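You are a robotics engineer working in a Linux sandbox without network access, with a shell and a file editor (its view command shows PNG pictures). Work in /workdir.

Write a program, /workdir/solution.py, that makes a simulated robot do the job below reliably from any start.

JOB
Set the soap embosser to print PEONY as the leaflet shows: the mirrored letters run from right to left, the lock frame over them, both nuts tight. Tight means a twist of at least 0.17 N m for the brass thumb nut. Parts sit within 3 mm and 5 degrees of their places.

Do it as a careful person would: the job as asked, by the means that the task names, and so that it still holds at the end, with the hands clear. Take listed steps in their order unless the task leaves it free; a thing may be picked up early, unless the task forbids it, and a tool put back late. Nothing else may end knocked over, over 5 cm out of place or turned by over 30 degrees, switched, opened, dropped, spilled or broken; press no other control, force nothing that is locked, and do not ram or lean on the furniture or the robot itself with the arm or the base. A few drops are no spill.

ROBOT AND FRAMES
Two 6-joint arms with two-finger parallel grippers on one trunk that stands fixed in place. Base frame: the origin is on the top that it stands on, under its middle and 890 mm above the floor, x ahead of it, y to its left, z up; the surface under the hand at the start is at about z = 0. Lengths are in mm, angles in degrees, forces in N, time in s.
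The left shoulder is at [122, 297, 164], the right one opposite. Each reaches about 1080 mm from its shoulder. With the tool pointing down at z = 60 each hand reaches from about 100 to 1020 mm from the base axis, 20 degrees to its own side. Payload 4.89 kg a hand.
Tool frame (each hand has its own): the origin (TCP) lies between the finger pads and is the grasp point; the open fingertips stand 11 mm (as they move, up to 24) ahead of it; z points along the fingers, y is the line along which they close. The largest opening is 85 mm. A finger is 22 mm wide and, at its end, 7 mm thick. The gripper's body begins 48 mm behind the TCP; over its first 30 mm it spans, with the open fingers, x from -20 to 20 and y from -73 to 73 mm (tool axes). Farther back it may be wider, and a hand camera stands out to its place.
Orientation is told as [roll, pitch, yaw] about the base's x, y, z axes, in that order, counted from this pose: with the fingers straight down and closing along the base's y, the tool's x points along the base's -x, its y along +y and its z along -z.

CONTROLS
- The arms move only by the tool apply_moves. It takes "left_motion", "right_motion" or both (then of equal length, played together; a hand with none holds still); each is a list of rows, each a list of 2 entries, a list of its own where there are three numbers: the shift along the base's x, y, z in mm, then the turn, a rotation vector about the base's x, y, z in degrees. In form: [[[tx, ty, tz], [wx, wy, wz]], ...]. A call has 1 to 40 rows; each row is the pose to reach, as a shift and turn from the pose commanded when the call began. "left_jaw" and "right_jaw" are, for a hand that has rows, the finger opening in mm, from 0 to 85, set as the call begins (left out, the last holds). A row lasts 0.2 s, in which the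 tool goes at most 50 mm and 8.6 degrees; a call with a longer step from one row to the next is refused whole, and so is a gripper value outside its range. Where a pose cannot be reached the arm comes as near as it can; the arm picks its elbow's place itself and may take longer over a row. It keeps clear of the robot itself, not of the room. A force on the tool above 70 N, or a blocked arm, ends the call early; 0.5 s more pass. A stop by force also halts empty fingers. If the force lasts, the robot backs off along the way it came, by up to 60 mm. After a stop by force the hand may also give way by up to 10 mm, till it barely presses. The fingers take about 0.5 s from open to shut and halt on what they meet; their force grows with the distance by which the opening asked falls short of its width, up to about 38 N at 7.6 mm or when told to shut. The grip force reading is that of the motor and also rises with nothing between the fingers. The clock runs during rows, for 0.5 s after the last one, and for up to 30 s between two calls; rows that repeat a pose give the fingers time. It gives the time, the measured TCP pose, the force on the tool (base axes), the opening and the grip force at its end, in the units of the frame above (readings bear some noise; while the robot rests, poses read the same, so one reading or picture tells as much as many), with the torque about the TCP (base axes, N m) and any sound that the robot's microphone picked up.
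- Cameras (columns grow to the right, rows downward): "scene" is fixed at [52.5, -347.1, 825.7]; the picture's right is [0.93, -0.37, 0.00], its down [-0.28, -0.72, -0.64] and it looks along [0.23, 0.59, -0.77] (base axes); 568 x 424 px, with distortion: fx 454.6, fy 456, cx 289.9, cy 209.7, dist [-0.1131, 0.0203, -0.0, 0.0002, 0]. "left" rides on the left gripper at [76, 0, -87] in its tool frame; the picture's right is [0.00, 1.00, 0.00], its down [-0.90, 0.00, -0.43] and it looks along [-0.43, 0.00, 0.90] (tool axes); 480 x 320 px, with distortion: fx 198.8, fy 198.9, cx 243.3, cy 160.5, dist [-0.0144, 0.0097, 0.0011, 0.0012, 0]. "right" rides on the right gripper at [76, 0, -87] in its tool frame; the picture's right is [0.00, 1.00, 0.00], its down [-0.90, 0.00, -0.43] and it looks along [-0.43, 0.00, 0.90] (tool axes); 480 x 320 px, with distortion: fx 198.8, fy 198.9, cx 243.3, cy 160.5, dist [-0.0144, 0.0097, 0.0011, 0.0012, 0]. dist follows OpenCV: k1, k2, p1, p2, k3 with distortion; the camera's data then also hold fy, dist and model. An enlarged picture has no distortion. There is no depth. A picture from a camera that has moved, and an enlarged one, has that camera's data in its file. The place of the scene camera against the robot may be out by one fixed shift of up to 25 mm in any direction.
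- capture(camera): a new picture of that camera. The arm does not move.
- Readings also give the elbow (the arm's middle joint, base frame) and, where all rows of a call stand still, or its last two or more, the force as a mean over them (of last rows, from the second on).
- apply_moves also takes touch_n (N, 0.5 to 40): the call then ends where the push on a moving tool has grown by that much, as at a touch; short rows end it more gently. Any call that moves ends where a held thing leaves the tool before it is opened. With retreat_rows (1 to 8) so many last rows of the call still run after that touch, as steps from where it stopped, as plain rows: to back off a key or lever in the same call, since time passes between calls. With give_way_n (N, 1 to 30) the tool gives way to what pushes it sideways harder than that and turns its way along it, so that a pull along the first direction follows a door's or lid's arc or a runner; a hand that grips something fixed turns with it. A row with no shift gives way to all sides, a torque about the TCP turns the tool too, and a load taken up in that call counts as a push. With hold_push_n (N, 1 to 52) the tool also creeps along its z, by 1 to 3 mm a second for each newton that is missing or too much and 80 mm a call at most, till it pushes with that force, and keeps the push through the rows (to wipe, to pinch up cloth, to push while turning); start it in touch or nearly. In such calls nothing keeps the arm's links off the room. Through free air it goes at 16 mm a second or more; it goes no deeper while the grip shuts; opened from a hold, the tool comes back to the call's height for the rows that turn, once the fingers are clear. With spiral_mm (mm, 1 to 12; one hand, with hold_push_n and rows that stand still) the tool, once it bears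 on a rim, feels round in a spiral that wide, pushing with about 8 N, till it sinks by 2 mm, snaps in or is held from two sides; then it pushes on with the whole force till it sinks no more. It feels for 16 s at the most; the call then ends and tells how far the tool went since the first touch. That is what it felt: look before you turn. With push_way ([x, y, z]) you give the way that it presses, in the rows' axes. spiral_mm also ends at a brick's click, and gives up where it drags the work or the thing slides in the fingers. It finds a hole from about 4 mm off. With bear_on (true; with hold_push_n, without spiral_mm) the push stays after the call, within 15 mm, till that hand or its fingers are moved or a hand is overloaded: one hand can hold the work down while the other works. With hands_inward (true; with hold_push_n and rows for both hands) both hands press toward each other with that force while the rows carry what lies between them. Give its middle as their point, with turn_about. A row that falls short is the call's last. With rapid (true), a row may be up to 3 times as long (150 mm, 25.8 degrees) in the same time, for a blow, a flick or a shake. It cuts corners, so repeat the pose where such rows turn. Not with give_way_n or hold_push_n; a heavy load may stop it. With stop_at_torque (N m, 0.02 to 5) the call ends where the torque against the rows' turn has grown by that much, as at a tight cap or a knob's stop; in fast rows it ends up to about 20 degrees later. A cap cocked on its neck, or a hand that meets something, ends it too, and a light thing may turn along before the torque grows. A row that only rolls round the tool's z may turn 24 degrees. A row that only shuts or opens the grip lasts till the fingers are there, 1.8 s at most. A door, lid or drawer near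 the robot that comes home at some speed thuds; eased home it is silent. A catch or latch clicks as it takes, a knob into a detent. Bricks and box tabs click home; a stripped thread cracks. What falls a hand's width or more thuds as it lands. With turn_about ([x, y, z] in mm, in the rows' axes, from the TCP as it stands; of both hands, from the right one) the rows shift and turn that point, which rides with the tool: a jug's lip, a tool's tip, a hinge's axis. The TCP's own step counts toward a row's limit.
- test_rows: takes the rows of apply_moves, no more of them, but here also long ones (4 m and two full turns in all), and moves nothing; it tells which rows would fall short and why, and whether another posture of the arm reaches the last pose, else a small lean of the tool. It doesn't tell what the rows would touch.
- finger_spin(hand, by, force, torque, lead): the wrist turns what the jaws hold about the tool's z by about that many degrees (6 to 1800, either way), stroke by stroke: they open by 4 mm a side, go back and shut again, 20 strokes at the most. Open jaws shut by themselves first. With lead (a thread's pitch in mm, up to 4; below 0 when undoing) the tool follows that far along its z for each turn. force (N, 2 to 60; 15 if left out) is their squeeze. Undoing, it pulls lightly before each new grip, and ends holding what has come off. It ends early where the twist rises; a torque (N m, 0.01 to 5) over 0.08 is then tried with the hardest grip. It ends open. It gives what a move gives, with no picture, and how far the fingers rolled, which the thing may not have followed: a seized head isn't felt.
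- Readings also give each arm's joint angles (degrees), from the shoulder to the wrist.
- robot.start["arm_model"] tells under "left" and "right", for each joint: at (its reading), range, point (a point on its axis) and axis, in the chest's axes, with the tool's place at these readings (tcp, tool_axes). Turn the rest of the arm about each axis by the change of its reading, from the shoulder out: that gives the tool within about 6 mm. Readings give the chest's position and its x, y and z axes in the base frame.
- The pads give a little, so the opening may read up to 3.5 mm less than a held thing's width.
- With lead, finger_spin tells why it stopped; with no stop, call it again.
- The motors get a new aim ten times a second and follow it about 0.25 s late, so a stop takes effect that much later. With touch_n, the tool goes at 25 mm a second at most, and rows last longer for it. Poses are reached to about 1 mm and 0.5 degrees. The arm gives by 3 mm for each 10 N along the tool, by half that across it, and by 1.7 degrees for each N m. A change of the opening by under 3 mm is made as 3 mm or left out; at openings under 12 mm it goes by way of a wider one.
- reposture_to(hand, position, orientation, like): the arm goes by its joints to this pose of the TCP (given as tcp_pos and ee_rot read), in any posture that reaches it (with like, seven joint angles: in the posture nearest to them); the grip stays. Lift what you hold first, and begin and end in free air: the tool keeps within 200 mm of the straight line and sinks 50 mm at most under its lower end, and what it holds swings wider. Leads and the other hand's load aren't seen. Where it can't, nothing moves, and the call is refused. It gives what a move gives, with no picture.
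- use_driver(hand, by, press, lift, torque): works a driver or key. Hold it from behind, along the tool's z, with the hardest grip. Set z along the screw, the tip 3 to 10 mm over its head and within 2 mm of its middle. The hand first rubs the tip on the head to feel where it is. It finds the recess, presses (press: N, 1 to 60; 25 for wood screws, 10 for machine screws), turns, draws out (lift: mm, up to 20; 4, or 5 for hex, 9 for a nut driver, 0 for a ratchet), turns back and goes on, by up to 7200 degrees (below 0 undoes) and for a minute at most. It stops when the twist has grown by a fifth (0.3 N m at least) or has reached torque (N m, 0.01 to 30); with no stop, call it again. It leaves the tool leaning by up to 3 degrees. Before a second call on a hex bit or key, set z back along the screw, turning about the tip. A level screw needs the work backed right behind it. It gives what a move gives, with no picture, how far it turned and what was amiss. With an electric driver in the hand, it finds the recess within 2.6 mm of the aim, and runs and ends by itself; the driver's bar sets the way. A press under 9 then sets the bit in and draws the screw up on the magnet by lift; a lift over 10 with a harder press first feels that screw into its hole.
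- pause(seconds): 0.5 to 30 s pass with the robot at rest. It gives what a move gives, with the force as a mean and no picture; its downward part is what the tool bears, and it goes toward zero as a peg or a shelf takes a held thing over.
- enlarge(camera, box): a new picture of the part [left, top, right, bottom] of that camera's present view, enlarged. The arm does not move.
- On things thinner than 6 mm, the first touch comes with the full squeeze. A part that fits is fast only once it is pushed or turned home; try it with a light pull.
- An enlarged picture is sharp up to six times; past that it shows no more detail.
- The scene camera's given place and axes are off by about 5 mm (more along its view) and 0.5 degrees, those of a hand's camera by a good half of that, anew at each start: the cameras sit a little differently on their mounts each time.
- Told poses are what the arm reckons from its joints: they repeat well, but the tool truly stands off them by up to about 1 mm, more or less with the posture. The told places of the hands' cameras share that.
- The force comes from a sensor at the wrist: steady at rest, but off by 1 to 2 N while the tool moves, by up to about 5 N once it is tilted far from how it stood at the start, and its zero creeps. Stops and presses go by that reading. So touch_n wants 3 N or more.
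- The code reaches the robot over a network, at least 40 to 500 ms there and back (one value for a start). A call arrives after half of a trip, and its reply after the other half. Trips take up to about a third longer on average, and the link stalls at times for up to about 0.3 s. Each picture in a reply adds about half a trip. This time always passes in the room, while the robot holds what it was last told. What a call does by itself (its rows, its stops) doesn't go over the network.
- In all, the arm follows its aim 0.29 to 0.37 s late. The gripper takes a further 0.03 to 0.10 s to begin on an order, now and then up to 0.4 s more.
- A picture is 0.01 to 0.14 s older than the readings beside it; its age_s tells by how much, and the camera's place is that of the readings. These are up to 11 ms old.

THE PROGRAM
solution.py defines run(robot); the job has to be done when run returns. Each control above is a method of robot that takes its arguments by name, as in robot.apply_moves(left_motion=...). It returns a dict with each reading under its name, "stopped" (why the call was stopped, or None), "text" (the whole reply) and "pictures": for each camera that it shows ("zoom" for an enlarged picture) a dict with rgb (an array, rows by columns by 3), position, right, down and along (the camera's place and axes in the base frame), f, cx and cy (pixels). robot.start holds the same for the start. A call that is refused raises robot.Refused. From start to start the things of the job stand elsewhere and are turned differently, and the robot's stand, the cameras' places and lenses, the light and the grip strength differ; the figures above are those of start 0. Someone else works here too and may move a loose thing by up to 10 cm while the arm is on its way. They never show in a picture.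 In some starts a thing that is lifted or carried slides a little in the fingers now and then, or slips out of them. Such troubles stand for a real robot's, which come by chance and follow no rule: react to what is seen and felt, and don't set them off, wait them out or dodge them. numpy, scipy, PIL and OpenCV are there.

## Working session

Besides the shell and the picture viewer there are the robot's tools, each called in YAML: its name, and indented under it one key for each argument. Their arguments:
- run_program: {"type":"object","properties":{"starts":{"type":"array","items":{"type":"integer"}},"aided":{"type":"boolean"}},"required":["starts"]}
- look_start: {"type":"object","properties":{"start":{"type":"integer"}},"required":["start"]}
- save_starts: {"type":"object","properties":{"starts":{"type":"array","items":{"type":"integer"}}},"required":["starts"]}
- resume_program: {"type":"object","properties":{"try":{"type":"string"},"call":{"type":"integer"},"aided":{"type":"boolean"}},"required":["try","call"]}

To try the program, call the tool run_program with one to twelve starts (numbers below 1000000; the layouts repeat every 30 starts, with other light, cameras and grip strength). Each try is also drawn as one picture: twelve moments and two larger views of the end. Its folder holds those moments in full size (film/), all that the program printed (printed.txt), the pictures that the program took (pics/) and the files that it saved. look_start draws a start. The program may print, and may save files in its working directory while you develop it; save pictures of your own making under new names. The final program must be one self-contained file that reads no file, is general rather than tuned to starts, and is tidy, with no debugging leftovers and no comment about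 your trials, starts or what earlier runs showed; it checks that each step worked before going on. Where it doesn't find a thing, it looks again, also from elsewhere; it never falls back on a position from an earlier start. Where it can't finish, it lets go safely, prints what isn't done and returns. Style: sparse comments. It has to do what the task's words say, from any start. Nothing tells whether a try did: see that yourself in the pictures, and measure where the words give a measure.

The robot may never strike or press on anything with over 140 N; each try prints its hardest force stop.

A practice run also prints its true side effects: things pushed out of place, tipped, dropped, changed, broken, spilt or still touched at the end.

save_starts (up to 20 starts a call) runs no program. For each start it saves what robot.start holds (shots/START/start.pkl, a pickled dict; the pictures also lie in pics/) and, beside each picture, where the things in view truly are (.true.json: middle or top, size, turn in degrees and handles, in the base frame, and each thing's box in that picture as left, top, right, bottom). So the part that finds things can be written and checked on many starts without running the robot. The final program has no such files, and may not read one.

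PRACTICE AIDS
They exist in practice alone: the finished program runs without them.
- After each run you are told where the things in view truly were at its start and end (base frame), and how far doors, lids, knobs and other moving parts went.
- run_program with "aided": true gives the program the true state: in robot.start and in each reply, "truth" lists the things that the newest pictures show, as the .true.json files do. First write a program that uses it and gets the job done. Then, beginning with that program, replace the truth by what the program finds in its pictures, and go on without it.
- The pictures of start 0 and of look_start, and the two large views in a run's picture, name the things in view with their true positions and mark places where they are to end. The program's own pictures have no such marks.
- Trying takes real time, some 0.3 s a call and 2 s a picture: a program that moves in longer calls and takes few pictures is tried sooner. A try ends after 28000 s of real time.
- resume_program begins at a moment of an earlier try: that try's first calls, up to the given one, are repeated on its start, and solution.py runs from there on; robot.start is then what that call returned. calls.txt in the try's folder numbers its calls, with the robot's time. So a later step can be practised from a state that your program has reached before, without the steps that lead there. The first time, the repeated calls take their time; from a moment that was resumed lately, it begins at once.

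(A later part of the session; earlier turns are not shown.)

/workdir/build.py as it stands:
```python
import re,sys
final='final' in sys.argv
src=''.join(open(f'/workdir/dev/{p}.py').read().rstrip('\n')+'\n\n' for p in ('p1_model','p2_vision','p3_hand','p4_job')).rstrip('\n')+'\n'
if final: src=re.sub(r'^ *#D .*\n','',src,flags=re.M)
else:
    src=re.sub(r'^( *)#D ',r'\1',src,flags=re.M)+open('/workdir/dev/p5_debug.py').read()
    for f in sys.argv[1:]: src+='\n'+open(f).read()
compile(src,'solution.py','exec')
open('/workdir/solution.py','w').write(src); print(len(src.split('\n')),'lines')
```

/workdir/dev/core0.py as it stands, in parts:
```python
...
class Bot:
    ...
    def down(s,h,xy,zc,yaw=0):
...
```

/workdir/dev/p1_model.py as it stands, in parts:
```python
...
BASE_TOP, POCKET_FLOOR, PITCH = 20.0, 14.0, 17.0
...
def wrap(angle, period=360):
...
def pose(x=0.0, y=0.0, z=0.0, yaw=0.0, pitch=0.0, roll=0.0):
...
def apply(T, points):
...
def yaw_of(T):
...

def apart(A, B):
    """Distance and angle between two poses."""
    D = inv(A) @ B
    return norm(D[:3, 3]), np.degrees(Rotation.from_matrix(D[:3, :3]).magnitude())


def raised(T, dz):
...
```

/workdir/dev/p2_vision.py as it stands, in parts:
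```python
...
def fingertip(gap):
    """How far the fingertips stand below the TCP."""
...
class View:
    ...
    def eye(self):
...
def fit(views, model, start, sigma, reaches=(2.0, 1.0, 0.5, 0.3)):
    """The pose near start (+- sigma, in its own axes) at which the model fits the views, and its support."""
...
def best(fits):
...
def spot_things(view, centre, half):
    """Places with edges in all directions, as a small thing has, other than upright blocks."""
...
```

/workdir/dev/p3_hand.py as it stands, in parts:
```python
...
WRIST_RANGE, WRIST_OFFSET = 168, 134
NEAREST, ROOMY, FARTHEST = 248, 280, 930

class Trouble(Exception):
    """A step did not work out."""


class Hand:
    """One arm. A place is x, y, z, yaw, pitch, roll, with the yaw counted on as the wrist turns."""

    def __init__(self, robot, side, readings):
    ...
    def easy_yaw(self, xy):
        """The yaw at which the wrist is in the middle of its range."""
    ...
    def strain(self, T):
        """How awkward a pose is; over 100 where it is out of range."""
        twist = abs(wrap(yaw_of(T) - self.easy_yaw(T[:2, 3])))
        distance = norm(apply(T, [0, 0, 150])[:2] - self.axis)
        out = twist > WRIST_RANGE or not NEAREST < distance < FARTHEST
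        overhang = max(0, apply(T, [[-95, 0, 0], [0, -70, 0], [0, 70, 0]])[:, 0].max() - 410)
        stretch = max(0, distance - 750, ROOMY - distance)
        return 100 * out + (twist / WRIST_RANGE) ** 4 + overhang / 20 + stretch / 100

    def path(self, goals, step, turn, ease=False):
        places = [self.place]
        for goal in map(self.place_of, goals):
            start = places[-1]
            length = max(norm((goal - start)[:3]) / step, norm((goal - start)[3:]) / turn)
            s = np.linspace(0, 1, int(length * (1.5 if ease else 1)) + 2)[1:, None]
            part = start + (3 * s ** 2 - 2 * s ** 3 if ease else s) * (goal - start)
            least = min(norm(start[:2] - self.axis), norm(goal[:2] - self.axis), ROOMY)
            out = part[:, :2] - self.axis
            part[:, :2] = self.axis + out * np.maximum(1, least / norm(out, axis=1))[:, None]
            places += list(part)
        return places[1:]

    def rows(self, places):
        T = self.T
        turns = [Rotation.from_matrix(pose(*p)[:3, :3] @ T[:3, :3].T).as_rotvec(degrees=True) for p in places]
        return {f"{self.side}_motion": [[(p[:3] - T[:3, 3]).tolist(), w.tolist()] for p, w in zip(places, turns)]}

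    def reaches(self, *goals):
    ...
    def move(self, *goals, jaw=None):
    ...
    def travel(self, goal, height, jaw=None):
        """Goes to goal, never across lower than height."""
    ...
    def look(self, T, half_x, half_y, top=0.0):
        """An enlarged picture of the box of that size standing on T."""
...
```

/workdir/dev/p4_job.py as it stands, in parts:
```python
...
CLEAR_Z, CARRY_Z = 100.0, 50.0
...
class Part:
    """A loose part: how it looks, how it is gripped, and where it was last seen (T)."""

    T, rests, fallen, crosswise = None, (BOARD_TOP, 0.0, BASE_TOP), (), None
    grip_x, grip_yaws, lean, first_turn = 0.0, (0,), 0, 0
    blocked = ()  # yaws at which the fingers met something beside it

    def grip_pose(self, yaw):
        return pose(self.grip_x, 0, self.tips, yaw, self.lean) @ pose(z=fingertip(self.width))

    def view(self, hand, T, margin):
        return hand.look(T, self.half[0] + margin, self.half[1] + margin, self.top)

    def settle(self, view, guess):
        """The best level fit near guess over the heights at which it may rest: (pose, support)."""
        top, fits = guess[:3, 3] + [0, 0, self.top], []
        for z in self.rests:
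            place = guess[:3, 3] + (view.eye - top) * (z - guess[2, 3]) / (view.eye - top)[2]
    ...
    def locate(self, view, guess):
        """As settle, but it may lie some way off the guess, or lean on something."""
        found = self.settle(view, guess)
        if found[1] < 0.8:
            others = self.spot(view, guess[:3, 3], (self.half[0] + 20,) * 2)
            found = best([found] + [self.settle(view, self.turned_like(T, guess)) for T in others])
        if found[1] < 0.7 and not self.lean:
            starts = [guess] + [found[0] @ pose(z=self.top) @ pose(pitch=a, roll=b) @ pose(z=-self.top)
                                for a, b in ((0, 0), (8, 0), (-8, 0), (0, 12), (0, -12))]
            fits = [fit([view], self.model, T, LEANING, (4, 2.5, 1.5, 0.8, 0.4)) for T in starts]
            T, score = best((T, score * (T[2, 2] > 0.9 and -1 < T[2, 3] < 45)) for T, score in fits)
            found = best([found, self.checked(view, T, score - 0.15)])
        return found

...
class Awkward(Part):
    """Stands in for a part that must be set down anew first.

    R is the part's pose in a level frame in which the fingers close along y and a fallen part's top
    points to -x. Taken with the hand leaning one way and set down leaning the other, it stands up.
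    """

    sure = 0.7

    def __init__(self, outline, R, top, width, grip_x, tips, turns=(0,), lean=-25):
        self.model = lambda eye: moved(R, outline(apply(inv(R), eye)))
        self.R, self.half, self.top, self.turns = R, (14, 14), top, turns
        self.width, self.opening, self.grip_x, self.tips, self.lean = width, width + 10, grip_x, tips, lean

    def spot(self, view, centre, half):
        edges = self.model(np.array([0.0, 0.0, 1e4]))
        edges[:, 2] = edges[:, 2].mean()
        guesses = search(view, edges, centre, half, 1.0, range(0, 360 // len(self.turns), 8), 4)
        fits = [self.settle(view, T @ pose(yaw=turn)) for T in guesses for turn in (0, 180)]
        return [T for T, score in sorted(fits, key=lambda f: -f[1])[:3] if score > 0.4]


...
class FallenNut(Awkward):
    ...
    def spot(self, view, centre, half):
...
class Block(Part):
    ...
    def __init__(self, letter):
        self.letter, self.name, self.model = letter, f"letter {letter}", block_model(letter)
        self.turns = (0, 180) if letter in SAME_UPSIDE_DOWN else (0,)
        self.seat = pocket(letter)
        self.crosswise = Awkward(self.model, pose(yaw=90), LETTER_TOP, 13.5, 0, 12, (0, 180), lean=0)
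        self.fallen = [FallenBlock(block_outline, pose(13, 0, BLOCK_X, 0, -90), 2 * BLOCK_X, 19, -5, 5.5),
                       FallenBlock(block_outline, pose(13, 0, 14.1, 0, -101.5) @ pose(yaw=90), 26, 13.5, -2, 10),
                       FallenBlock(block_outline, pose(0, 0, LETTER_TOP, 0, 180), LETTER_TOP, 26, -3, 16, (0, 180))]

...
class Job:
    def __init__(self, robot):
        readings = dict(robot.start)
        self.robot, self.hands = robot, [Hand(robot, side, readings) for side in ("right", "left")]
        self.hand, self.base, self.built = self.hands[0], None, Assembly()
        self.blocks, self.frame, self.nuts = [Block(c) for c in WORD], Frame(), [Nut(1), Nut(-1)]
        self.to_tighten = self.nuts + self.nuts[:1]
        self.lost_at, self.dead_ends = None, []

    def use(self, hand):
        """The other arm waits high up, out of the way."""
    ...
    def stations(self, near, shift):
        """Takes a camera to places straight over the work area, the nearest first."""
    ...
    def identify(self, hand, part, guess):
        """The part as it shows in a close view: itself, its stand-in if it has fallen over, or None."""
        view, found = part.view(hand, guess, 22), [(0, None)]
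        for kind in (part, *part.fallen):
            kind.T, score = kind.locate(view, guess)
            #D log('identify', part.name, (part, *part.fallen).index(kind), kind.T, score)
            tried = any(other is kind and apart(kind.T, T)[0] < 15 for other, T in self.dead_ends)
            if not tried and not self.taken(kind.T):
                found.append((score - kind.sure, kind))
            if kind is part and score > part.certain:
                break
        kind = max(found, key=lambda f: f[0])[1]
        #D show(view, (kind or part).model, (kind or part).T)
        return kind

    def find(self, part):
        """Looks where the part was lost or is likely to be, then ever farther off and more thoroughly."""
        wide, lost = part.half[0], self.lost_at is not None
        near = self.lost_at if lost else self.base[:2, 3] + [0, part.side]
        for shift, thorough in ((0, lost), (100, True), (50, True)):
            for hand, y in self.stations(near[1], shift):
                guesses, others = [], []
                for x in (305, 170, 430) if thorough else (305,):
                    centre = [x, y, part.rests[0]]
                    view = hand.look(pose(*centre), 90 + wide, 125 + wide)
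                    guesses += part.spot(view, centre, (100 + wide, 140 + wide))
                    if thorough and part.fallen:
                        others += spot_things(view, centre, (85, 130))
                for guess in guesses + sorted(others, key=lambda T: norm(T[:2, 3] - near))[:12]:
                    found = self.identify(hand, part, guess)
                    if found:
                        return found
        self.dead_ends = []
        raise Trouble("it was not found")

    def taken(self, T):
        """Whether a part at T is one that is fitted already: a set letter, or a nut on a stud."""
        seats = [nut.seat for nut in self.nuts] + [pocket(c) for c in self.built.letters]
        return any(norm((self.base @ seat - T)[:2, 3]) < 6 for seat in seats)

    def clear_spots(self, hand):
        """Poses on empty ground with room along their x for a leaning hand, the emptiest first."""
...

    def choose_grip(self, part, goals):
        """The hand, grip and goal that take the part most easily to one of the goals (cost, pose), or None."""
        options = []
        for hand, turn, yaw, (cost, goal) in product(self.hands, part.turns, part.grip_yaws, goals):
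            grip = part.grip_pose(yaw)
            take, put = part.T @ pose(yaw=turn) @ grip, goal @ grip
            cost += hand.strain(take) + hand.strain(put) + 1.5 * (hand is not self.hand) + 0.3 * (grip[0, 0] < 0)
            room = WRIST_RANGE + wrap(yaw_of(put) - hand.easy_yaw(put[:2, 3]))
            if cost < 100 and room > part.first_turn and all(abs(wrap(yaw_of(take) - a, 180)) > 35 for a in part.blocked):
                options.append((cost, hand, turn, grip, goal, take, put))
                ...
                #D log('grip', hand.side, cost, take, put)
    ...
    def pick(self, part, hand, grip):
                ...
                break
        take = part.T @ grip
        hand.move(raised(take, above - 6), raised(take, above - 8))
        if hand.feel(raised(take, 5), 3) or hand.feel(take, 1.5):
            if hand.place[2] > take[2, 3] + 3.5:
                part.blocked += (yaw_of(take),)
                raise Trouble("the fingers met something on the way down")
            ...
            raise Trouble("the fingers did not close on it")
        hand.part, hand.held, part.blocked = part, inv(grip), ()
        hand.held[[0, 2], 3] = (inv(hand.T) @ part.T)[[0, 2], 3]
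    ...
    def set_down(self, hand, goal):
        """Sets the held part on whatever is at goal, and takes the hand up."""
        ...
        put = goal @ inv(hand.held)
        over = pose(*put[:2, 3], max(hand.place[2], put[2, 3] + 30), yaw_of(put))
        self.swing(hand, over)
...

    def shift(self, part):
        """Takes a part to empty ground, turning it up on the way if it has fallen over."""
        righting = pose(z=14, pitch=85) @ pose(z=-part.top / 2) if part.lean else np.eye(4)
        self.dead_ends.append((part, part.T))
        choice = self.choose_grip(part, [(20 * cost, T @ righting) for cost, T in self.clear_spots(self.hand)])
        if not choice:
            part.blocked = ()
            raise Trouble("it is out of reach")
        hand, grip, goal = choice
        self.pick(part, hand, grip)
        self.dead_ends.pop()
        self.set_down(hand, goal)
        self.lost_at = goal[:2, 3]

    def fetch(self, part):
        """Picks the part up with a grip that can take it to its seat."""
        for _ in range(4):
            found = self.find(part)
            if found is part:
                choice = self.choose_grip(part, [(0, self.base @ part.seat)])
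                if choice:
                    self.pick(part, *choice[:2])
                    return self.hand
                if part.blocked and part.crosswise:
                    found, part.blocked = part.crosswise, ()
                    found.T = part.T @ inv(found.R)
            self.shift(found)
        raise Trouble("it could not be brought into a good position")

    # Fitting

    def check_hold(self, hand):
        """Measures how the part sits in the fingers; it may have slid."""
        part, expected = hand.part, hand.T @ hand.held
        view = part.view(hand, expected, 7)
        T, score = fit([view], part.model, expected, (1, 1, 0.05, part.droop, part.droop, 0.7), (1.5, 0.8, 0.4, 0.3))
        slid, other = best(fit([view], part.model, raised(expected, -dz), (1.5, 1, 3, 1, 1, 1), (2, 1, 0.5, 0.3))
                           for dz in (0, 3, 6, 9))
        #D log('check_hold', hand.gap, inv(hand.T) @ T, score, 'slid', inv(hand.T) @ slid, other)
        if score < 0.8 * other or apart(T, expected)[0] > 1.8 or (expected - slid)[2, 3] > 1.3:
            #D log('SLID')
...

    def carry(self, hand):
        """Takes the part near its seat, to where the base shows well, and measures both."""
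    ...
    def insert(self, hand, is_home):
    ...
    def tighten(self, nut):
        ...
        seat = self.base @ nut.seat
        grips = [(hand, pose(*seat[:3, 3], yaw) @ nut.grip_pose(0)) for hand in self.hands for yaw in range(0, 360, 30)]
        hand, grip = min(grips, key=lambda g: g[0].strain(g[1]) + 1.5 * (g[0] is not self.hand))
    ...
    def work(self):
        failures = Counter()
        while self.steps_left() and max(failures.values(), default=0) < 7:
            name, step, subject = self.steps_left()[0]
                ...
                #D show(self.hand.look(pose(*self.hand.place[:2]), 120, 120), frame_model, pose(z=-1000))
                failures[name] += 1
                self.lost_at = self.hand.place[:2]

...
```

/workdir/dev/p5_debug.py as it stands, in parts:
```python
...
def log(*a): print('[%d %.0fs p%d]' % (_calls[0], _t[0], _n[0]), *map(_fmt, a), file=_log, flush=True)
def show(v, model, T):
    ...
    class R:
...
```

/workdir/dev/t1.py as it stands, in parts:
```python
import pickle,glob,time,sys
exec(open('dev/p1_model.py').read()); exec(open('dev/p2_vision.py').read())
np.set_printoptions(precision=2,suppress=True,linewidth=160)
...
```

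```bash
cd /workdir; cp -r dev dev_bak3; python - <<'EOF'
def sub(s,a,b):
    assert s.count(a)==1,(s.count(a),a); return s.replace(a,b)
s=open('dev/p3_hand.py').read()
s=sub(s,"NEAREST, ROOMY, FARTHEST = 248, 280, 930","NEAREST, ROOMY, FARTHEST, WRIST_HEIGHT = 248, 275, 900, 220")
s=sub(s,"norm(apply(T, [0, 0, 150])[:2] - self.axis)","norm(apply(T, [0, 0, WRIST_HEIGHT])[:2] - self.axis)")
i,j=s.index("    def path("),s.index("    def rows(")
s=s[:i]+'''    def path(self, goals, step, turn, ease=False):
        """Places through the goals, bent outward where the wrist would come too near the shoulder."""
        places = [self.place]
        for goal in map(self.place_of, goals):
            fine = np.linspace(places[-1], goal, 50)
            up = Rotation.from_euler("ZYX", fine[:, 3:], degrees=True).apply([0, 0, WRIST_HEIGHT])
            out = (fine[:, :3] + up)[:, :2] - self.axis
            distance = norm(out, axis=1)
            fine[:, :2] += out * np.maximum(0, min(*distance[[0, -1]], ROOMY) / distance - 1)[:, None]
            steps = np.diff(fine, axis=0, prepend=fine[:1])
            length = np.maximum(norm(steps[:, :3], axis=1) / step, norm(steps[:, 3:], axis=1) / turn).cumsum()
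            s = np.linspace(0, 1, int(length[-1] * (1.5 if ease else 1)) + 2)[1:]
            at = length[-1] * (3 * s ** 2 - 2 * s ** 3 if ease else s)
            places += list(np.transpose([np.interp(at, length, column) for column in fine.T]))
        return places[1:]

'''+s[j:]
open('dev/p3_hand.py','w').write(s)

s=open('dev/p4_job.py').read()
s=sub(s,'''    grip_x, grip_yaws, lean, first_turn = 0.0, (0,), 0, 0
    blocked = ()  # yaws at which the fingers met something beside it

    def grip_pose(self, yaw):
        return pose(self.grip_x, 0, self.tips, yaw, self.lean) @ pose(z=fingertip(self.width))
''','''    grip_x, grip_yaws, first_turn, lying = 0.0, (0,), 0, False

    def grip_pose(self, yaw=0, lean=0):
        return pose(self.grip_x, 0, self.tips, yaw, lean) @ pose(z=fingertip(self.width))

    def hover(self, T, grip):
        """The hand's pose for a last look at the part at T. It never leans so as to lower the camera."""
        over = apply(T, [self.grip_x, 0, self.top + 14])
        lean = max(0, np.degrees(np.arcsin(-grip[2, 0])))
        return pose(*over, yaw_of(T) + yaw_of(grip), lean) @ pose(z=fingertip(self.width))
''')
s=sub(s,"if found[1] < 0.7 and not self.lean:","if found[1] < 0.7 and not self.lying:")
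s=sub(s,'''    sure = 0.7

    def __init__(self, outline, R, top, width, grip_x, tips, turns=(0,), lean=-25):''','''    sure = 0.7

    def __init__(self, outline, R, top, width, grip_x, tips, turns=(0,)):''')
s=sub(s,'''        self.R, self.half, self.top, self.turns = R, (14, 14), top, turns
        self.width, self.opening, self.grip_x, self.tips, self.lean = width, width + 10, grip_x, tips, lean''','''        self.R, self.half, self.top, self.turns, self.lying = R, (14, 14), top, turns, R[2, 2] < 0.9
        self.width, self.opening, self.grip_x, self.tips = width, width + 10, grip_x, tips''')
s=sub(s,"13.5, 0, 12, (0, 180), lean=0)","13.5, 0, 12, (0, 180))")
s=sub(s,"        self.lost_at, self.dead_ends = None, []","        self.lost_at, self.dead_ends = None, []\n        self.blocked = []  # yaws at which the fingers met something beside the part")
i,j=s.index("    def find(self, part):"),s.index("    def taken(")
s=s[:i]+'''    def find(self, part):
        """Looks where the part was lost or is likely to be, then farther off, then again more thoroughly."""
        wide, lost = part.half[0], self.lost_at is not None
        near, seat = self.lost_at if lost else self.base[:2, 3] + [0, part.side], (self.base @ part.seat)[:2, 3]
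        for shift in (0, 100):
            for hand, y in self.stations(near[1], shift):
                thorough = shift or lost and abs(y - near[1]) < 250
                guesses, others = [], []
                for x in (305, 170, 430) if thorough else (305,):
                    centre = [x, y, part.rests[0]]
                    view = hand.look(pose(*centre), 90 + wide, 125 + wide)
                    guesses += part.spot(view, centre, (100 + wide, 140 + wide))
                    if thorough and part.fallen:
                        others += spot_things(view, centre, (85, 130))
                others = sorted(others, key=lambda T: norm(T[:2, 3] - near))[:8]
                if thorough and abs(y - seat[1]) < 130:
                    others.append(pose(*seat, BASE_TOP, yaw_of(self.base)))
                for guess in guesses + others:
                    found = self.identify(hand, part, guess)
                    if found:
                        return found
        self.dead_ends = []
        raise Missing("it was not found")

'''+s[j:]
i,j=s.index("    def choose_grip("),s.index("        take = part.T @ grip\n")
s=s[:i]+'''    def choose_grip(self, part, goals, lean=0):
        """The hand, grip and goal that take the part most easily to one of the goals (cost, pose), or None."""
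        options, refusals = [], Counter()
        for hand, turn, yaw, (cost, goal) in product(self.hands, part.turns, part.grip_yaws, goals):
            T, grip = part.T @ pose(yaw=turn), part.grip_pose(yaw, lean)
            take, put = T @ grip, goal @ grip
            cost += hand.strain(take) + hand.strain(put) + 1.5 * (hand is not self.hand) + 0.3 * (grip[0, 0] < 0)
            room = WRIST_RANGE + wrap(yaw_of(put) - hand.easy_yaw(put[:2, 3]))
            free = all(abs(wrap(yaw_of(take) - other, 180)) > 35 for other in self.blocked)
            if cost < 100 and room > part.first_turn and free:
                options.append((cost, hand, T, grip, goal))
        refused = []
        for cost, hand, T, grip, goal in sorted(options, key=lambda o: o[0]):
            take, put = T @ grip, goal @ grip
            alike = [apart(take, A)[1] < 25 and apart(put, B)[1] < 25 for other, A, B in refused if other is hand]
            if any(alike) or len(alike) > 7:
                continue
            if self.use(hand).reaches(part.hover(T, grip), take, raised(take, 50), raised(put, 40), put):
                #D log('grip', hand.side, cost, take, put)
                part.T = T
                return hand, grip, goal
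            #D log('refused', hand.side, cost, take, put)
            refused.append((hand, take, put))
        return None

    def pick(self, part, hand, grip):
        for height in (CLEAR_Z, 0, 0):
            hand.travel(part.hover(part.T, grip), height, jaw=part.opening)
            view = part.view(hand, part.T, 9)
            T, score = part.locate(view, part.T)
            #D log('hover', T, score); show(view, part.model, T)
            if score < part.sure - 0.05:
                raise Trouble("it is not where it was")
            off, part.T = apart(T, part.T)[0], T
            if off < 3:
                break
'''+s[j:]
s=sub(s,"options, refusals = [], Counter()","options, refused = [], []")
s=sub(s,"        refused = []\n","")
s=sub(s,'''        take = part.T @ grip
        hand.move(raised(take, above - 6), raised(take, above - 8))''','''        take, above = part.T @ grip, part.top - part.tips
        hand.move(raised(take, above + 8), raised(take, above + 6))''')
s=sub(s,"part.blocked += (yaw_of(take),)","self.blocked.append(yaw_of(take))")
s=sub(s,"hand.part, hand.held, part.blocked = part, inv(grip), ()","hand.part, hand.held, self.blocked = part, inv(grip), []")
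i,j=s.index("    def shift("),s.index("    def carry(")
s=s[:i]+'''    def shift(self, part):
        """Takes a part to empty ground, turning it up on the way if it has fallen over."""
        spots, kinds = self.clear_spots(self.hand), [part]
        if part.crosswise:
            part.crosswise.T = part.T @ inv(part.crosswise.R)
            kinds.append(part.crosswise)
        ways = [(kind, lean, np.eye(4)) for lean in (0, 25) for kind in kinds]
        if part.lying:
            ways.insert(0, (part, -25, pose(z=14, pitch=85) @ pose(z=-part.top / 2)))
            self.dead_ends.append((part, part.T))
        for kind, lean, righting in ways:
            choice = self.choose_grip(kind, [(20 * cost, T @ righting) for cost, T in spots], lean)
            if choice:
                hand, grip, goal = choice
                self.pick(kind, hand, grip)
                self.set_down(hand, goal)
                self.lost_at, self.dead_ends = goal[:2, 3], self.dead_ends[:-1]
                return
        self.blocked = []
        raise Trouble("it is out of reach")

    def fetch(self, part):
        """Picks the part up with a grip that can take it to its seat."""
        for _ in range(4):
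            found = self.find(part)
            choice = found is part and self.choose_grip(part, [(0, self.base @ part.seat)])
            if choice:
                self.pick(part, *choice[:2])
                return self.hand
            self.shift(found)
        raise Trouble("it could not be brought into a good position")

    # Fitting

    def check_hold(self, hand):
        """Measures how the part sits in the fingers: about as it was taken, or slid straight down."""
        part, T = hand.part, hand.T
        view, fits = part.view(hand, T @ hand.held, 7), [(hand.held, 0.4)]
        shifts = [(x, 0) for x in np.linspace(-1.6, 1.6, 5)] + [(0, z) for z in range(-8, -1)]
        for (x, z), y in product(shifts, (-0.6, 0.6)):
            sigma = (0.3, 0.5, 1, part.droop, part.droop, 0.5) if z else (0.7, 0.5, 0.05, part.droop, part.droop, 0.7)
            found, score = fit([view], part.model, T @ pose(x, y, z) @ hand.held, sigma, (1, 0.5, 0.3))
            held = inv(T) @ found
            fits.append((held, score - 0.15 * (z < 0) - 0.03 * norm((held - hand.held)[:2, 3]) ** 2))
        #D log('check_hold', hand.gap, (best(fits)[0] - hand.held)[:3, 3], *best(fits)); show(view, part.model, T @ best(fits)[0])
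        hand.held = best(fits)[0]

'''+s[j:]
s=s.replace("nut.grip_pose(0)","nut.grip_pose()")
s=sub(s,"                failures[name] += 1\n","                failures[name] += 3 if isinstance(trouble, Missing) else 1\n")
s=sub(s,"max(failures.values(), default=0) < 7","max(failures.values(), default=0) < 9")
open('dev/p4_job.py','w').write(s)
s=open('dev/p3_hand.py').read()
s=sub(s,'''    """A step did not work out."""
''','''    """A step did not work out."""


class Missing(Trouble):
    """A whole search came to nothing."""
''')
open('dev/p3_hand.py','w').write(s)
EOF
python build.py; awk 'length>120 && !/#D/ {print FILENAME": "FNR}' dev/p[1-4]*.py
python - <<'EOF'
exec(open('/workdir/dev/off.py').read())
class H(Hand):
    def __init__(s): s.axis=np.array([60,420.]); s.sign=1
    place=np.array([340,362,75,-97,-25,0.])
h=H()
P=np.array([h.place]+h.path([pose(322,283,75,90),pose(322,283,69,90,60),pose(322,283,69,90,60)],42,7.5,True))
print(P[::4].round(1)); d=np.diff(P,axis=0); print(len(P),norm(d[:,:3],axis=1).max(),norm(d[:,3:],axis=1).max())
print(np.allclose(Rotation.from_euler("ZYX",[30,20,10],degrees=True).as_matrix(),pose(0,0,0,30,20,10)[:3,:3]))
EOF
```

```text
1401 lines
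[[340.  362.   75.  -97.  -25.    0. ]
 [339.4 359.6  75.  -91.2 -24.2   0. ]
 [355.2 353.8  75.  -75.6 -22.1   0. ]
 [377.5 339.9  75.  -52.8 -19.1   0. ]
 [377.2 319.2  75.  -25.5 -15.4   0. ]
 [353.9 308.6  75.    3.9 -11.5   0. ]
 [327.8 307.1  75.   32.6  -7.7   0. ]
 [325.1 296.5  75.   58.   -4.3   0. ]
 [323.2 288.3  75.   77.5  -1.7   0. ]
 [322.1 283.6  75.   88.5  -0.2   0. ]
 [322.  283.   74.6  90.    3.8  -0. ]
 [324.5 282.6  72.3  90.   26.5  -0. ]
 [324.9 283.4  69.8  90.   51.9  -0. ]
 [322.  283.   69.   90.   60.   -0. ]]
53 7.005706993747674 7.440375681847703
True
```

```bash
cd /workdir; python - <<'EOF'
def sub(s,a,b):
    assert s.count(a)==1,(s.count(a),a); return s.replace(a,b)
s=open('dev/p4_job.py').read()
s=sub(s,'''            self.dead_ends.append((part, part.T))
        for kind, lean''','''        self.dead_ends.append((part, part.T))
        for kind, lean''')
s=sub(s,'''                self.set_down(hand, goal)
                self.lost_at, self.dead_ends = goal[:2, 3], self.dead_ends[:-1]
''','''                self.dead_ends.pop()
                self.set_down(hand, goal)
                self.lost_at = goal[:2, 3]
''')
s=sub(s,"tried = any(other is kind","tried = kind.lying and any(other is kind")
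s=sub(s,"put[2, 3] + 30), yaw_of(put))","put[2, 3] + 30), yaw_of(put), np.clip(lean_of(put), 0, 25))")
s=sub(s,'''        lean = max(0, np.degrees(np.arcsin(-grip[2, 0])))
        return pose(*over, yaw_of(T) + yaw_of(grip), lean) @''','''        return pose(*over, yaw_of(T) + yaw_of(grip), max(0, lean_of(grip))) @''')
open('dev/p4_job.py','w').write(s)
s=open('dev/p1_model.py').read()
s=sub(s,'''def apart(A, B):''','''def lean_of(T):
    return np.degrees(np.arcsin(-T[2, 0]))


def apart(A, B):''')
open('dev/p1_model.py','w').write(s)
EOF
python build.py; awk 'length>120 && !/#D/ {print FILENAME": "FNR}' dev/p[1-4]*.py
```

```text
1405 lines
```

run_program:
  starts: [57,41,54,56,37,52,46,44]

```text
start 57: the program ran to its end; ended at 760 s after 272 calls; force stops 0; side effects: none; picture: runs/034_start57/film.png
truly, at the start (base frame, mm): embosser base middle [270.0, -50.0, 18.0], turned -43.0 degrees; letter p block middle [339.0, 124.0, 21.0], turned -89.0 degrees; letter e block middle [274.0, 222.0, 21.0], turned 57.0 degrees; letter o block middle [260.0, 119.0, 21.0], turned -89.0 degrees; letter n block middle [322.0, 267.0, 21.0], turned -151.0 degrees; letter y block middle [351.0, 164.0, 21.0], turned -112.0 degrees; lock frame middle [337.0, -365.0, 19.0], turned -91.0 degrees; brass thumb nut middle [279.0, -297.0, 16.0], turned -55.0 degrees; brass thumb nut middle [257.0, -423.0, 16.0], turned -36.0 degrees; soap loaf middle [608.0, -354.0, 49.0], turned 14.0 degrees; soap embosser leaflet middle [560.0, 80.0, 133.0], turned -91.0 degrees; soap loaf middle [579.0, -261.0, 49.0], turned 14.0 degrees; soap crumb middle [631.0, -565.0, 6.0], turned 70.0 degrees; scrap tub middle [650.0, -590.0, 40.0], turned -87.0 degrees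; soap crumb middle [620.0, -595.0, 6.0], turned 150.0 degrees; letter t block middle [334.0, 219.0, 21.0], turned -91.0 degrees
truly, at the end (base frame, mm): embosser base middle [270.0, -49.0, 18.0], turned -43.0 degrees; letter p block middle [295.0, -72.0, 27.0], turned -43.0 degrees; letter e block middle [282.0, -60.0, 27.0], turned -43.0 degrees; letter o block middle [270.0, -48.0, 27.0], turned -43.0 degrees; letter n block middle [257.0, -37.0, 27.0], turned 137.0 degrees; letter y block middle [245.0, -25.0, 27.0], turned -43.0 degrees; lock frame middle [270.0, -48.0, 25.0], turned -43.0 degrees; brass thumb nut middle [327.0, -102.0, 36.0], turned 170.0 degrees; brass thumb nut middle [213.0, 5.0, 37.0], turned -165.0 degrees
truly, parts that move: soap box flap turns from 0 (shut) to 135 (open) degrees: 135 at the start, 135 to 135 on the way, 135 at the end
The embosser is set to PEONY and both nuts are tight.

start 41: the program ran to its end; ended at 820 s after 274 calls; force stops 0; side effects: none; picture: runs/034_start41/film.png
truly, at the start (base frame, mm): embosser base middle [273.0, 184.0, 18.0], turned 173.0 degrees; letter p block middle [337.0, 331.0, 21.0], turned 75.0 degrees; letter e block middle [265.0, 419.0, 21.0], turned -94.0 degrees; letter o block middle [265.0, 323.0, 21.0], turned -92.0 degrees; letter n block middle [345.0, 467.0, 21.0], turned -87.0 degrees; letter y block middle [356.0, 379.0, 21.0], turned -121.0 degrees; lock frame middle [354.0, -144.0, 19.0], turned -86.0 degrees; brass thumb nut middle [259.0, -82.0, 16.0], turned 77.0 degrees; brass thumb nut middle [290.0, -153.0, 16.0], turned -95.0 degrees; soap loaf middle [579.0, -61.0, 49.0], turned 14.0 degrees; soap embosser leaflet middle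 [550.0, 294.0, 133.0], turned -90.0 degrees; sponge middle [550.0, 830.0, 16.0]; letter t block middle [345.0, 419.0, 21.0], turned -94.0 degrees; soap loaf middle [608.0, -154.0, 49.0], turned 14.0 degrees; lock frame board middle [314.0, -147.0, 8.0], turned -86.0 degrees; letter board middle [305.0, 395.0, 4.0], turned -90.0 degrees
truly, at the end (base frame, mm): embosser base middle [273.0, 185.0, 18.0], turned 173.0 degrees; letter p block middle [306.0, 181.0, 27.0], turned -7.0 degrees; letter e block middle [289.0, 183.0, 27.0], turned -7.0 degrees; letter o block middle [273.0, 185.0, 27.0], turned 172.0 degrees; letter n block middle [256.0, 188.0, 27.0], turned 173.0 degrees; letter y block middle [239.0, 190.0, 27.0], turned -8.0 degrees; lock frame middle [273.0, 186.0, 25.0], turned -7.0 degrees; brass thumb nut middle [350.0, 176.0, 36.0], turned -79.0 degrees; brass thumb nut middle [195.0, 195.0, 37.0], turned -118.0 degrees
truly, parts that move: soap box flap turns from 0 (shut) to 135 (open) degrees: 135 at the start, 135 to 135 on the way, 135 at the end
The embosser is set to PEONY and both nuts are tight.

start 54: the program ran to its end; ended at 867 s after 282 calls; force stops 0; side effects: none; picture: runs/034_start54/film.png
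truly, at the start (base frame, mm): embosser base middle [259.0, 49.0, 18.0], turned -127.0 degrees; letter p block middle [298.0, 321.0, 21.0], turned 4.0 degrees; letter e block middle [263.0, 375.0, 21.0], turned -100.0 degrees; letter o block middle [252.0, 280.0, 21.0], turned -98.0 degrees; letter n block middle [299.0, 385.0, 21.0], turned -1.0 degrees; letter y block middle [337.0, 319.0, 21.0], turned -94.0 degrees; lock frame middle [340.0, -198.0, 19.0], turned -83.0 degrees; brass thumb nut middle [270.0, -207.0, 16.0], turned 5.0 degrees; soap loaf middle [579.0, -111.0, 49.0], turned 14.0 degrees; soap embosser leaflet middle [547.0, 178.0, 133.0], turned -90.0 degrees; soap loaf middle [608.0, -204.0, 49.0], turned 14.0 degrees; sponge middle [550.0, 780.0, 16.0]; letter t block middle [343.0, 366.0, 21.0], turned -100.0 degrees; letter m block middle [269.0, 423.0, 21.0], turned -93.0 degrees; wire drying rack middle [254.0, 606.0, 11.0], turned -89.0 degrees
truly, at the end (base frame, mm): embosser base middle [257.0, 49.0, 18.0], turned -127.0 degrees; letter p block middle [237.0, 22.0, 27.0], turned -127.0 degrees; letter e block middle [247.0, 36.0, 27.0], turned -127.0 degrees; letter o block middle [257.0, 49.0, 27.0], turned -127.0 degrees; letter n block middle [268.0, 63.0, 27.0], turned 53.0 degrees; letter y block middle [278.0, 77.0, 27.0], turned -127.0 degrees; lock frame middle [258.0, 49.0, 25.0], turned -127.0 degrees; brass thumb nut middle [304.0, 112.0, 37.0], turned 160.0 degrees; brass thumb nut middle [210.0, -13.0, 36.0], turned -148.0 degrees
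The embosser is set to PEONY and both nuts are tight.

start 56: the program ran to its end; ended at 1140 s after 358 calls; force stops 0; side effects: none; picture: runs/034_start56/film.png
truly, at the start (base frame, mm): embosser base middle [251.0, 120.0, 18.0], turned 41.0 degrees; letter p block middle [250.0, 316.0, 21.0], turned 54.0 degrees; letter e block middle [342.0, 465.0, 21.0], turned -176.0 degrees; letter o block middle [289.0, 329.0, 21.0], turned -27.0 degrees; letter n block middle [313.0, 467.0, 21.0], turned -176.0 degrees; letter y block middle [303.0, 421.0, 21.0], turned -170.0 degrees; lock frame middle [332.0, -154.0, 19.0], turned -89.0 degrees; brass thumb nut middle [273.0, -80.0, 16.0], turned -134.0 degrees; brass thumb nut middle [245.0, -140.0, 16.0], turned 175.0 degrees; soap loaf middle [579.0, -61.0, 49.0], turned 14.0 degrees; soap embosser leaflet middle [562.0, 248.0, 133.0], turned -82.0 degrees; soap loaf middle [608.0, -154.0, 49.0], turned 14.0 degrees; lock frame board middle [292.0, -154.0, 8.0], turned -89.0 degrees; wire drying rack middle [254.0, 656.0, 11.0], turned -89.0 degrees
truly, at the end (base frame, mm): embosser base middle [251.0, 120.0, 18.0], turned 41.0 degrees; letter p block middle [225.0, 97.0, 27.0], turned -139.0 degrees; letter e block middle [238.0, 108.0, 27.0], turned -139.0 degrees; letter o block middle [251.0, 120.0, 27.0], turned 41.0 degrees; letter n block middle [263.0, 131.0, 27.0], turned 41.0 degrees; letter y block middle [276.0, 142.0, 27.0], turned -139.0 degrees; lock frame middle [251.0, 120.0, 25.0], turned -139.0 degrees; brass thumb nut middle [309.0, 171.0, 37.0], turned -127.0 degrees; brass thumb nut middle [192.0, 68.0, 36.0], turned 124.0 degrees
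truly, parts that move: soap box flap turns from 0 (shut) to 135 (open) degrees: 135 at the start, 135 to 135 on the way, 135 at the end
While setting the letter Y: it slipped out of the fingers
The embosser is set to PEONY and both nuts are tight.

start 37: the program ran to its end; ended at 941 s after 302 calls; force stops 0; side effects: none; picture: runs/034_start37/film.png
truly, at the start (base frame, mm): embosser base middle [269.0, -48.0, 18.0], turned -154.0 degrees; letter p block middle [333.0, 169.0, 21.0], turned 19.0 degrees; letter e block middle [278.0, 201.0, 21.0], turned -88.0 degrees; letter o block middle [263.0, 134.0, 21.0], turned 99.0 degrees; letter n block middle [361.0, 273.0, 21.0], turned -132.0 degrees; letter y block middle [316.0, 275.0, 21.0], turned 140.0 degrees; lock frame middle [314.0, -344.0, 19.0], turned -87.0 degrees; brass thumb nut middle [245.0, -325.0, 16.0], turned 5.0 degrees; brass thumb nut middle [261.0, -394.0, 16.0], turned -20.0 degrees; soap embosser leaflet middle [585.0, 42.0, 133.0], turned -95.0 degrees; soap loaf middle [608.0, -354.0, 49.0], turned 14.0 degrees; letter t block middle [345.0, 219.0, 21.0], turned -94.0 degrees; scrap tub middle [650.0, -590.0, 40.0], turned -87.0 degrees; soap box flap middle [555.0, -748.0, 117.0], turned to 135.0 degrees (shut 0.0, open 135.0); soap loaf middle [579.0, -261.0, 49.0], turned 14.0 degrees; letter board middle [305.0, 195.0, 4.0], turned -90.0 degrees
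truly, at the end (base frame, mm): embosser base middle [268.0, -45.0, 18.0], turned -154.0 degrees; letter p block middle [238.0, -60.0, 27.0], turned -154.0 degrees; letter e block middle [253.0, -52.0, 27.0], turned -154.0 degrees; letter o block middle [268.0, -45.0, 27.0], turned 26.0 degrees; letter n block middle [284.0, -37.0, 27.0], turned 26.0 degrees; letter y block middle [299.0, -30.0, 27.0], turned -154.0 degrees; lock frame middle [269.0, -45.0, 25.0], turned -154.0 degrees; brass thumb nut middle [198.0, -79.0, 36.0], turned 177.0 degrees; brass thumb nut middle [338.0, -10.0, 37.0], turned -156.0 degrees
truly, parts that move: soap box flap turns from 0 (shut) to 135 (open) degrees: 135 at the start, 135 to 135 on the way, 135 at the end
While setting the letter P: it is not where it was
While laying the lock frame: it slipped out of the fingers
The embosser is set to PEONY and both nuts are tight.

start 52: the program ran to its end; ended at 763 s after 279 calls; force stops 0; side effects: none; picture: runs/034_start52/film.png
truly, at the start (base frame, mm): embosser base middle [295.0, -52.0, 18.0], turned -117.0 degrees; letter p block middle [351.0, 123.0, 21.0], turned -94.0 degrees; letter e block middle [308.0, 232.0, 21.0], turned -37.0 degrees; letter o block middle [271.0, 126.0, 21.0], turned -94.0 degrees; letter n block middle [341.0, 272.0, 21.0], turned 140.0 degrees; letter y block middle [353.0, 170.0, 21.0], turned -90.0 degrees; lock frame middle [357.0, -346.0, 19.0], turned -97.0 degrees; brass thumb nut middle [272.0, -296.0, 16.0], turned -97.0 degrees; brass thumb nut middle [261.0, -413.0, 16.0], turned 72.0 degrees; soap loaf middle [608.0, -354.0, 49.0], turned 14.0 degrees; soap embosser leaflet middle [571.0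, 88.0, 133.0], turned -83.0 degrees; scrap tub middle [650.0, -590.0, 40.0], turned -87.0 degrees; soap crumb middle [631.0, -565.0, 6.0], turned 70.0 degrees; soap crumb middle [620.0, -595.0, 6.0], turned 150.0 degrees; soap loaf middle [579.0, -261.0, 49.0], turned 14.0 degrees; soap box flap middle [554.0, -748.0, 117.0], turned to 135.0 degrees (shut 0.0, open 135.0)
truly, at the end (base frame, mm): embosser base middle [293.0, -50.0, 18.0], turned -117.0 degrees; letter p block middle [278.0, -81.0, 27.0], turned -117.0 degrees; letter e block middle [285.0, -65.0, 27.0], turned -117.0 degrees; letter o block middle [293.0, -51.0, 27.0], turned -117.0 degrees; letter n block middle [300.0, -36.0, 27.0], turned 63.0 degrees; letter y block middle [308.0, -20.0, 27.0], turned -117.0 degrees; lock frame middle [293.0, -50.0, 25.0], turned -117.0 degrees; brass thumb nut middle [257.0, -120.0, 36.0], turned 50.0 degrees; brass thumb nut middle [328.0, 19.0, 37.0], turned -69.0 degrees
truly, parts that move: soap box flap turns from 0 (shut) to 135 (open) degrees: 135 at the start, 135 to 135 on the way, 135 at the end
The embosser is set to PEONY and both nuts are tight.

start 46: the program ran to its end; ended at 966 s after 313 calls; force stops 0; side effects: none; picture: runs/034_start46/film.png
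truly, at the start (base frame, mm): embosser base middle [298.0, 9.0, 18.0], turned 120.0 degrees; letter p block middle [349.0, 216.0, 21.0], turned 34.0 degrees; letter e block middle [251.0, 276.0, 21.0], turned -90.0 degrees; letter o block middle [274.0, 192.0, 21.0], turned -153.0 degrees; letter n block middle [299.0, 248.0, 21.0], turned -175.0 degrees; letter y block middle [293.0, 300.0, 21.0], turned -155.0 degrees; lock frame middle [340.0, -317.0, 19.0], turned -90.0 degrees; brass thumb nut middle [260.0, -275.0, 16.0], turned -15.0 degrees; brass thumb nut middle [250.0, -357.0, 16.0], turned -90.0 degrees; soap embosser leaflet middle [578.0, 92.0, 133.0], turned -98.0 degrees; soap loaf middle [608.0, -304.0, 49.0], turned 14.0 degrees; soap loaf middle [579.0, -211.0, 49.0], turned 14.0 degrees; scrap tub middle [650.0, -540.0, 40.0], turned -87.0 degrees; soap crumb middle [631.0, -515.0, 6.0], turned 70.0 degrees; soap crumb middle [620.0, -545.0, 6.0], turned 150.0 degrees; soap box flap middle [554.0, -698.0, 117.0], turned to 135.0 degrees (shut 0.0, open 135.0)
truly, at the end (base frame, mm): embosser base middle [297.0, 7.0, 18.0], turned 120.0 degrees; letter p block middle [313.0, -22.0, 27.0], turned -60.0 degrees; letter e block middle [305.0, -7.0, 27.0], turned -60.0 degrees; letter o block middle [297.0, 8.0, 27.0], turned 119.0 degrees; letter n block middle [288.0, 22.0, 27.0], turned 120.0 degrees; letter y block middle [280.0, 37.0, 27.0], turned -60.0 degrees; lock frame middle [297.0, 8.0, 25.0], turned -60.0 degrees; brass thumb nut middle [258.0, 75.0, 37.0], turned -123.0 degrees; brass thumb nut middle [335.0, -60.0, 36.0], turned 78.0 degrees
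truly, parts that move: soap box flap turns from 0 (shut) to 135 (open) degrees: 135 at the start, 135 to 135 on the way, 135 at the end
While setting the letter Y: the base is not where it was
While starting the nut at the P end: it is not where it was
The embosser is set to PEONY and both nuts are tight.

start 44: the program ran to its end; ended at 795 s after 275 calls; force stops 0; side effects: none; picture: runs/034_start44/film.png
truly, at the start (base frame, mm): embosser base middle [298.0, -130.0, 18.0], turned -174.0 degrees; letter p block middle [358.0, 134.0, 21.0], turned -88.0 degrees; letter e block middle [272.0, 224.0, 21.0], turned -90.0 degrees; letter o block middle [278.0, 129.0, 21.0], turned -88.0 degrees; letter n block middle [336.0, 271.0, 21.0], turned 162.0 degrees; letter y block middle [311.0, 162.0, 21.0], turned -179.0 degrees; lock frame middle [331.0, -338.0, 19.0], turned -83.0 degrees; brass thumb nut middle [277.0, -300.0, 16.0], turned -175.0 degrees; brass thumb nut middle [260.0, -356.0, 16.0], turned -73.0 degrees; soap loaf middle [608.0, -354.0, 49.0], turned 14.0 degrees; soap loaf middle [579.0, -261.0, 49.0], turned 14.0 degrees; soap embosser leaflet middle [548.0, 38.0, 133.0], turned -86.0 degrees; lock frame board middle [292.0, -344.0, 8.0], turned -83.0 degrees; scrap tub middle [650.0, -590.0, 40.0], turned -87.0 degrees; letter t block middle [352.0, 229.0, 21.0], turned -90.0 degrees; letter board middle [314.0, 203.0, 4.0], turned -86.0 degrees
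truly, at the end (base frame, mm): embosser base middle [297.0, -129.0, 18.0], turned -174.0 degrees; letter p block middle [263.0, -132.0, 27.0], turned -173.0 degrees; letter e block middle [280.0, -130.0, 27.0], turned -174.0 degrees; letter o block middle [297.0, -128.0, 27.0], turned -174.0 degrees; letter n block middle [314.0, -127.0, 27.0], turned -173.0 degrees; letter y block middle [331.0, -125.0, 27.0], turned -174.0 degrees; lock frame middle [297.0, -129.0, 25.0], turned -174.0 degrees; brass thumb nut middle [219.0, -137.0, 36.0], turned 129.0 degrees; brass thumb nut middle [375.0, -120.0, 37.0], turned 169.0 degrees
The embosser is set to PEONY and both nuts are tight.
```

```bash
cd /workdir; for r in runs/034*; do echo == $r; grep -E "TROUBLE|spiral|refused|SOUND" $r/log.txt | cut -c1-130 | sed -E 's/(\.[0-9])[0-9]([ >])/\1\2/g'; done | head -90
```

```text
== runs/034_start37
[32 83s p15] TROUBLE it is not where it was
[76 191s p30] spiral <0.6 -0.5 0.4 | -0.0 0.5 0.5> [0.1, -0.2, 1.3] stopped in row 3 (left hand): it sank and bears again, o
[157 356s p55] refused right 1.0 <314.0 -344.0 38.7 | -87.6 -0.0 -0.0> <269.0 -46.7 44.7 | -153.6 0.0 0.0>
[157 356s p55] refused right 1.1 <314.0 -344.0 38.7 | 92.3 0.0 0.0> <269.0 -46.7 44.7 | -153.6 0.0 0.0>
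[165 380s p56] TROUBLE it slipped out of the fingers
[175 398s p61] refused right 1.0 <314.1 -343.9 38.7 | -88.0 -0.0 -0.0> <269.0 -46.7 44.7 | -153.6 0.0 0.0>
[175 398s p61] refused right 1.1 <314.1 -343.9 38.7 | 91.9 0.0 0.0> <269.0 -46.7 44.7 | -153.6 0.0 0.0>
== runs/034_start41
== runs/034_start44
[46 105s p18] spiral <0.6 -0.3 -0.1 | 0.0 0.4 -0.2> [-1.1, -0.3, 2.0] stopped in row 3 (left hand): it sank and bears again,
[69 152s p25] spiral <0.5 -0.1 0.0 | -0.1 0.7 0.2> [0.4, -1.8, 1.4] stopped in row 3 (left hand): it sank and bears again, o
[153 299s p53] refused right 0.7 <332.8 -337.3 38.5 | -82.9 -0.0 -0.0> <297.7 -130.2 44.7 | -173.5 0.0 0.0>
[153 299s p53] refused right 0.9 <332.8 -337.3 38.5 | 97.0 0.0 0.0> <297.7 -130.2 44.7 | -173.5 0.0 0.0>
== runs/034_start46
[44 116s p17] spiral <1.7 -1.1 0.5 | -0.9 0.1 -0.1> [-1.1, -0.5, 1.0] stopped in row 3 (left hand): it sank and bears again,
[139 327s p45] spiral <0.8 0.3 0.3 | -0.1 -0.1 -0.9> [-1.5, -1.6, 0.2] stopped in row 3 (left hand): it sank and bears again
[144 333s p47] TROUBLE the base is not where it was
[170 396s p58] spiral <2.4 -1.6 0.8 | 0.0 -1.0 0.2> [-0.1, -0.2, 0.8] stopped in row 3 (left hand): it sank and bears again,
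[209 469s p70] TROUBLE it is not where it was
== runs/034_start52
[122 213s p40] spiral <-1.6 0.2 0.7 | 0.0 -0.0 0.2> [0.5, -0.2, 0.6] stopped in row 3 (left hand): it sank and bears again, 
[149 256s p47] spiral <-0.4 -0.0 0.4 | 0.7 -0.8 0.4> [0.2, -1.1, -0.1] stopped in row 3 (left hand): it sank and bears again
== runs/034_start54
[48 115s p17] spiral <0.3 -0.5 0.4 | -0.2 -0.0 0.6> [-0.1, -0.8, 0.7] stopped in row 3 (left hand): it sank and bears again,
[100 238s p31] spiral <-0.2 -0.5 -0.2 | 0.4 -0.3 0.4> [0.3, 0.2, 1.2] stopped in row 3 (right hand): it sank and bears again
[152 352s p45] spiral <-0.3 -0.7 0.0 | -0.6 -0.4 0.5> [-0.4, -0.8, 2.4] stopped in row 3 (left hand): it sank and bears agai
== runs/034_start56
[32 89s p14] refused right 2.4 <246.6 313.5 42.1 | 54.2 -0.0 0.0> <226.9 100.0 48.2 | -138.5 -0.0 -0.0>
[111 280s p37] spiral <-0.3 -0.5 -0.0 | 0.5 0.1 0.4> [0.8, -1.4, -0.5] stopped in row 3 (left hand): it sank and bears again
[134 332s p44] spiral <0.3 -1.2 0.6 | 0.5 -0.0 0.8> [0.8, -1.0, 0.2] stopped in row 3 (left hand): it sank and bears again, 
[154 378s p50] TROUBLE it slipped out of the fingers
[240 631s p92] refused right 0.9 <331.8 -153.2 38.5 | 90.8 0.0 -0.0> <249.5 120.1 44.7 | -138.5 0.0 0.0>
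[240 631s p92] refused right 1.1 <331.8 -153.2 38.5 | -89.1 -0.0 0.0> <249.5 120.1 44.7 | -138.5 0.0 0.0>
== runs/034_start57
```

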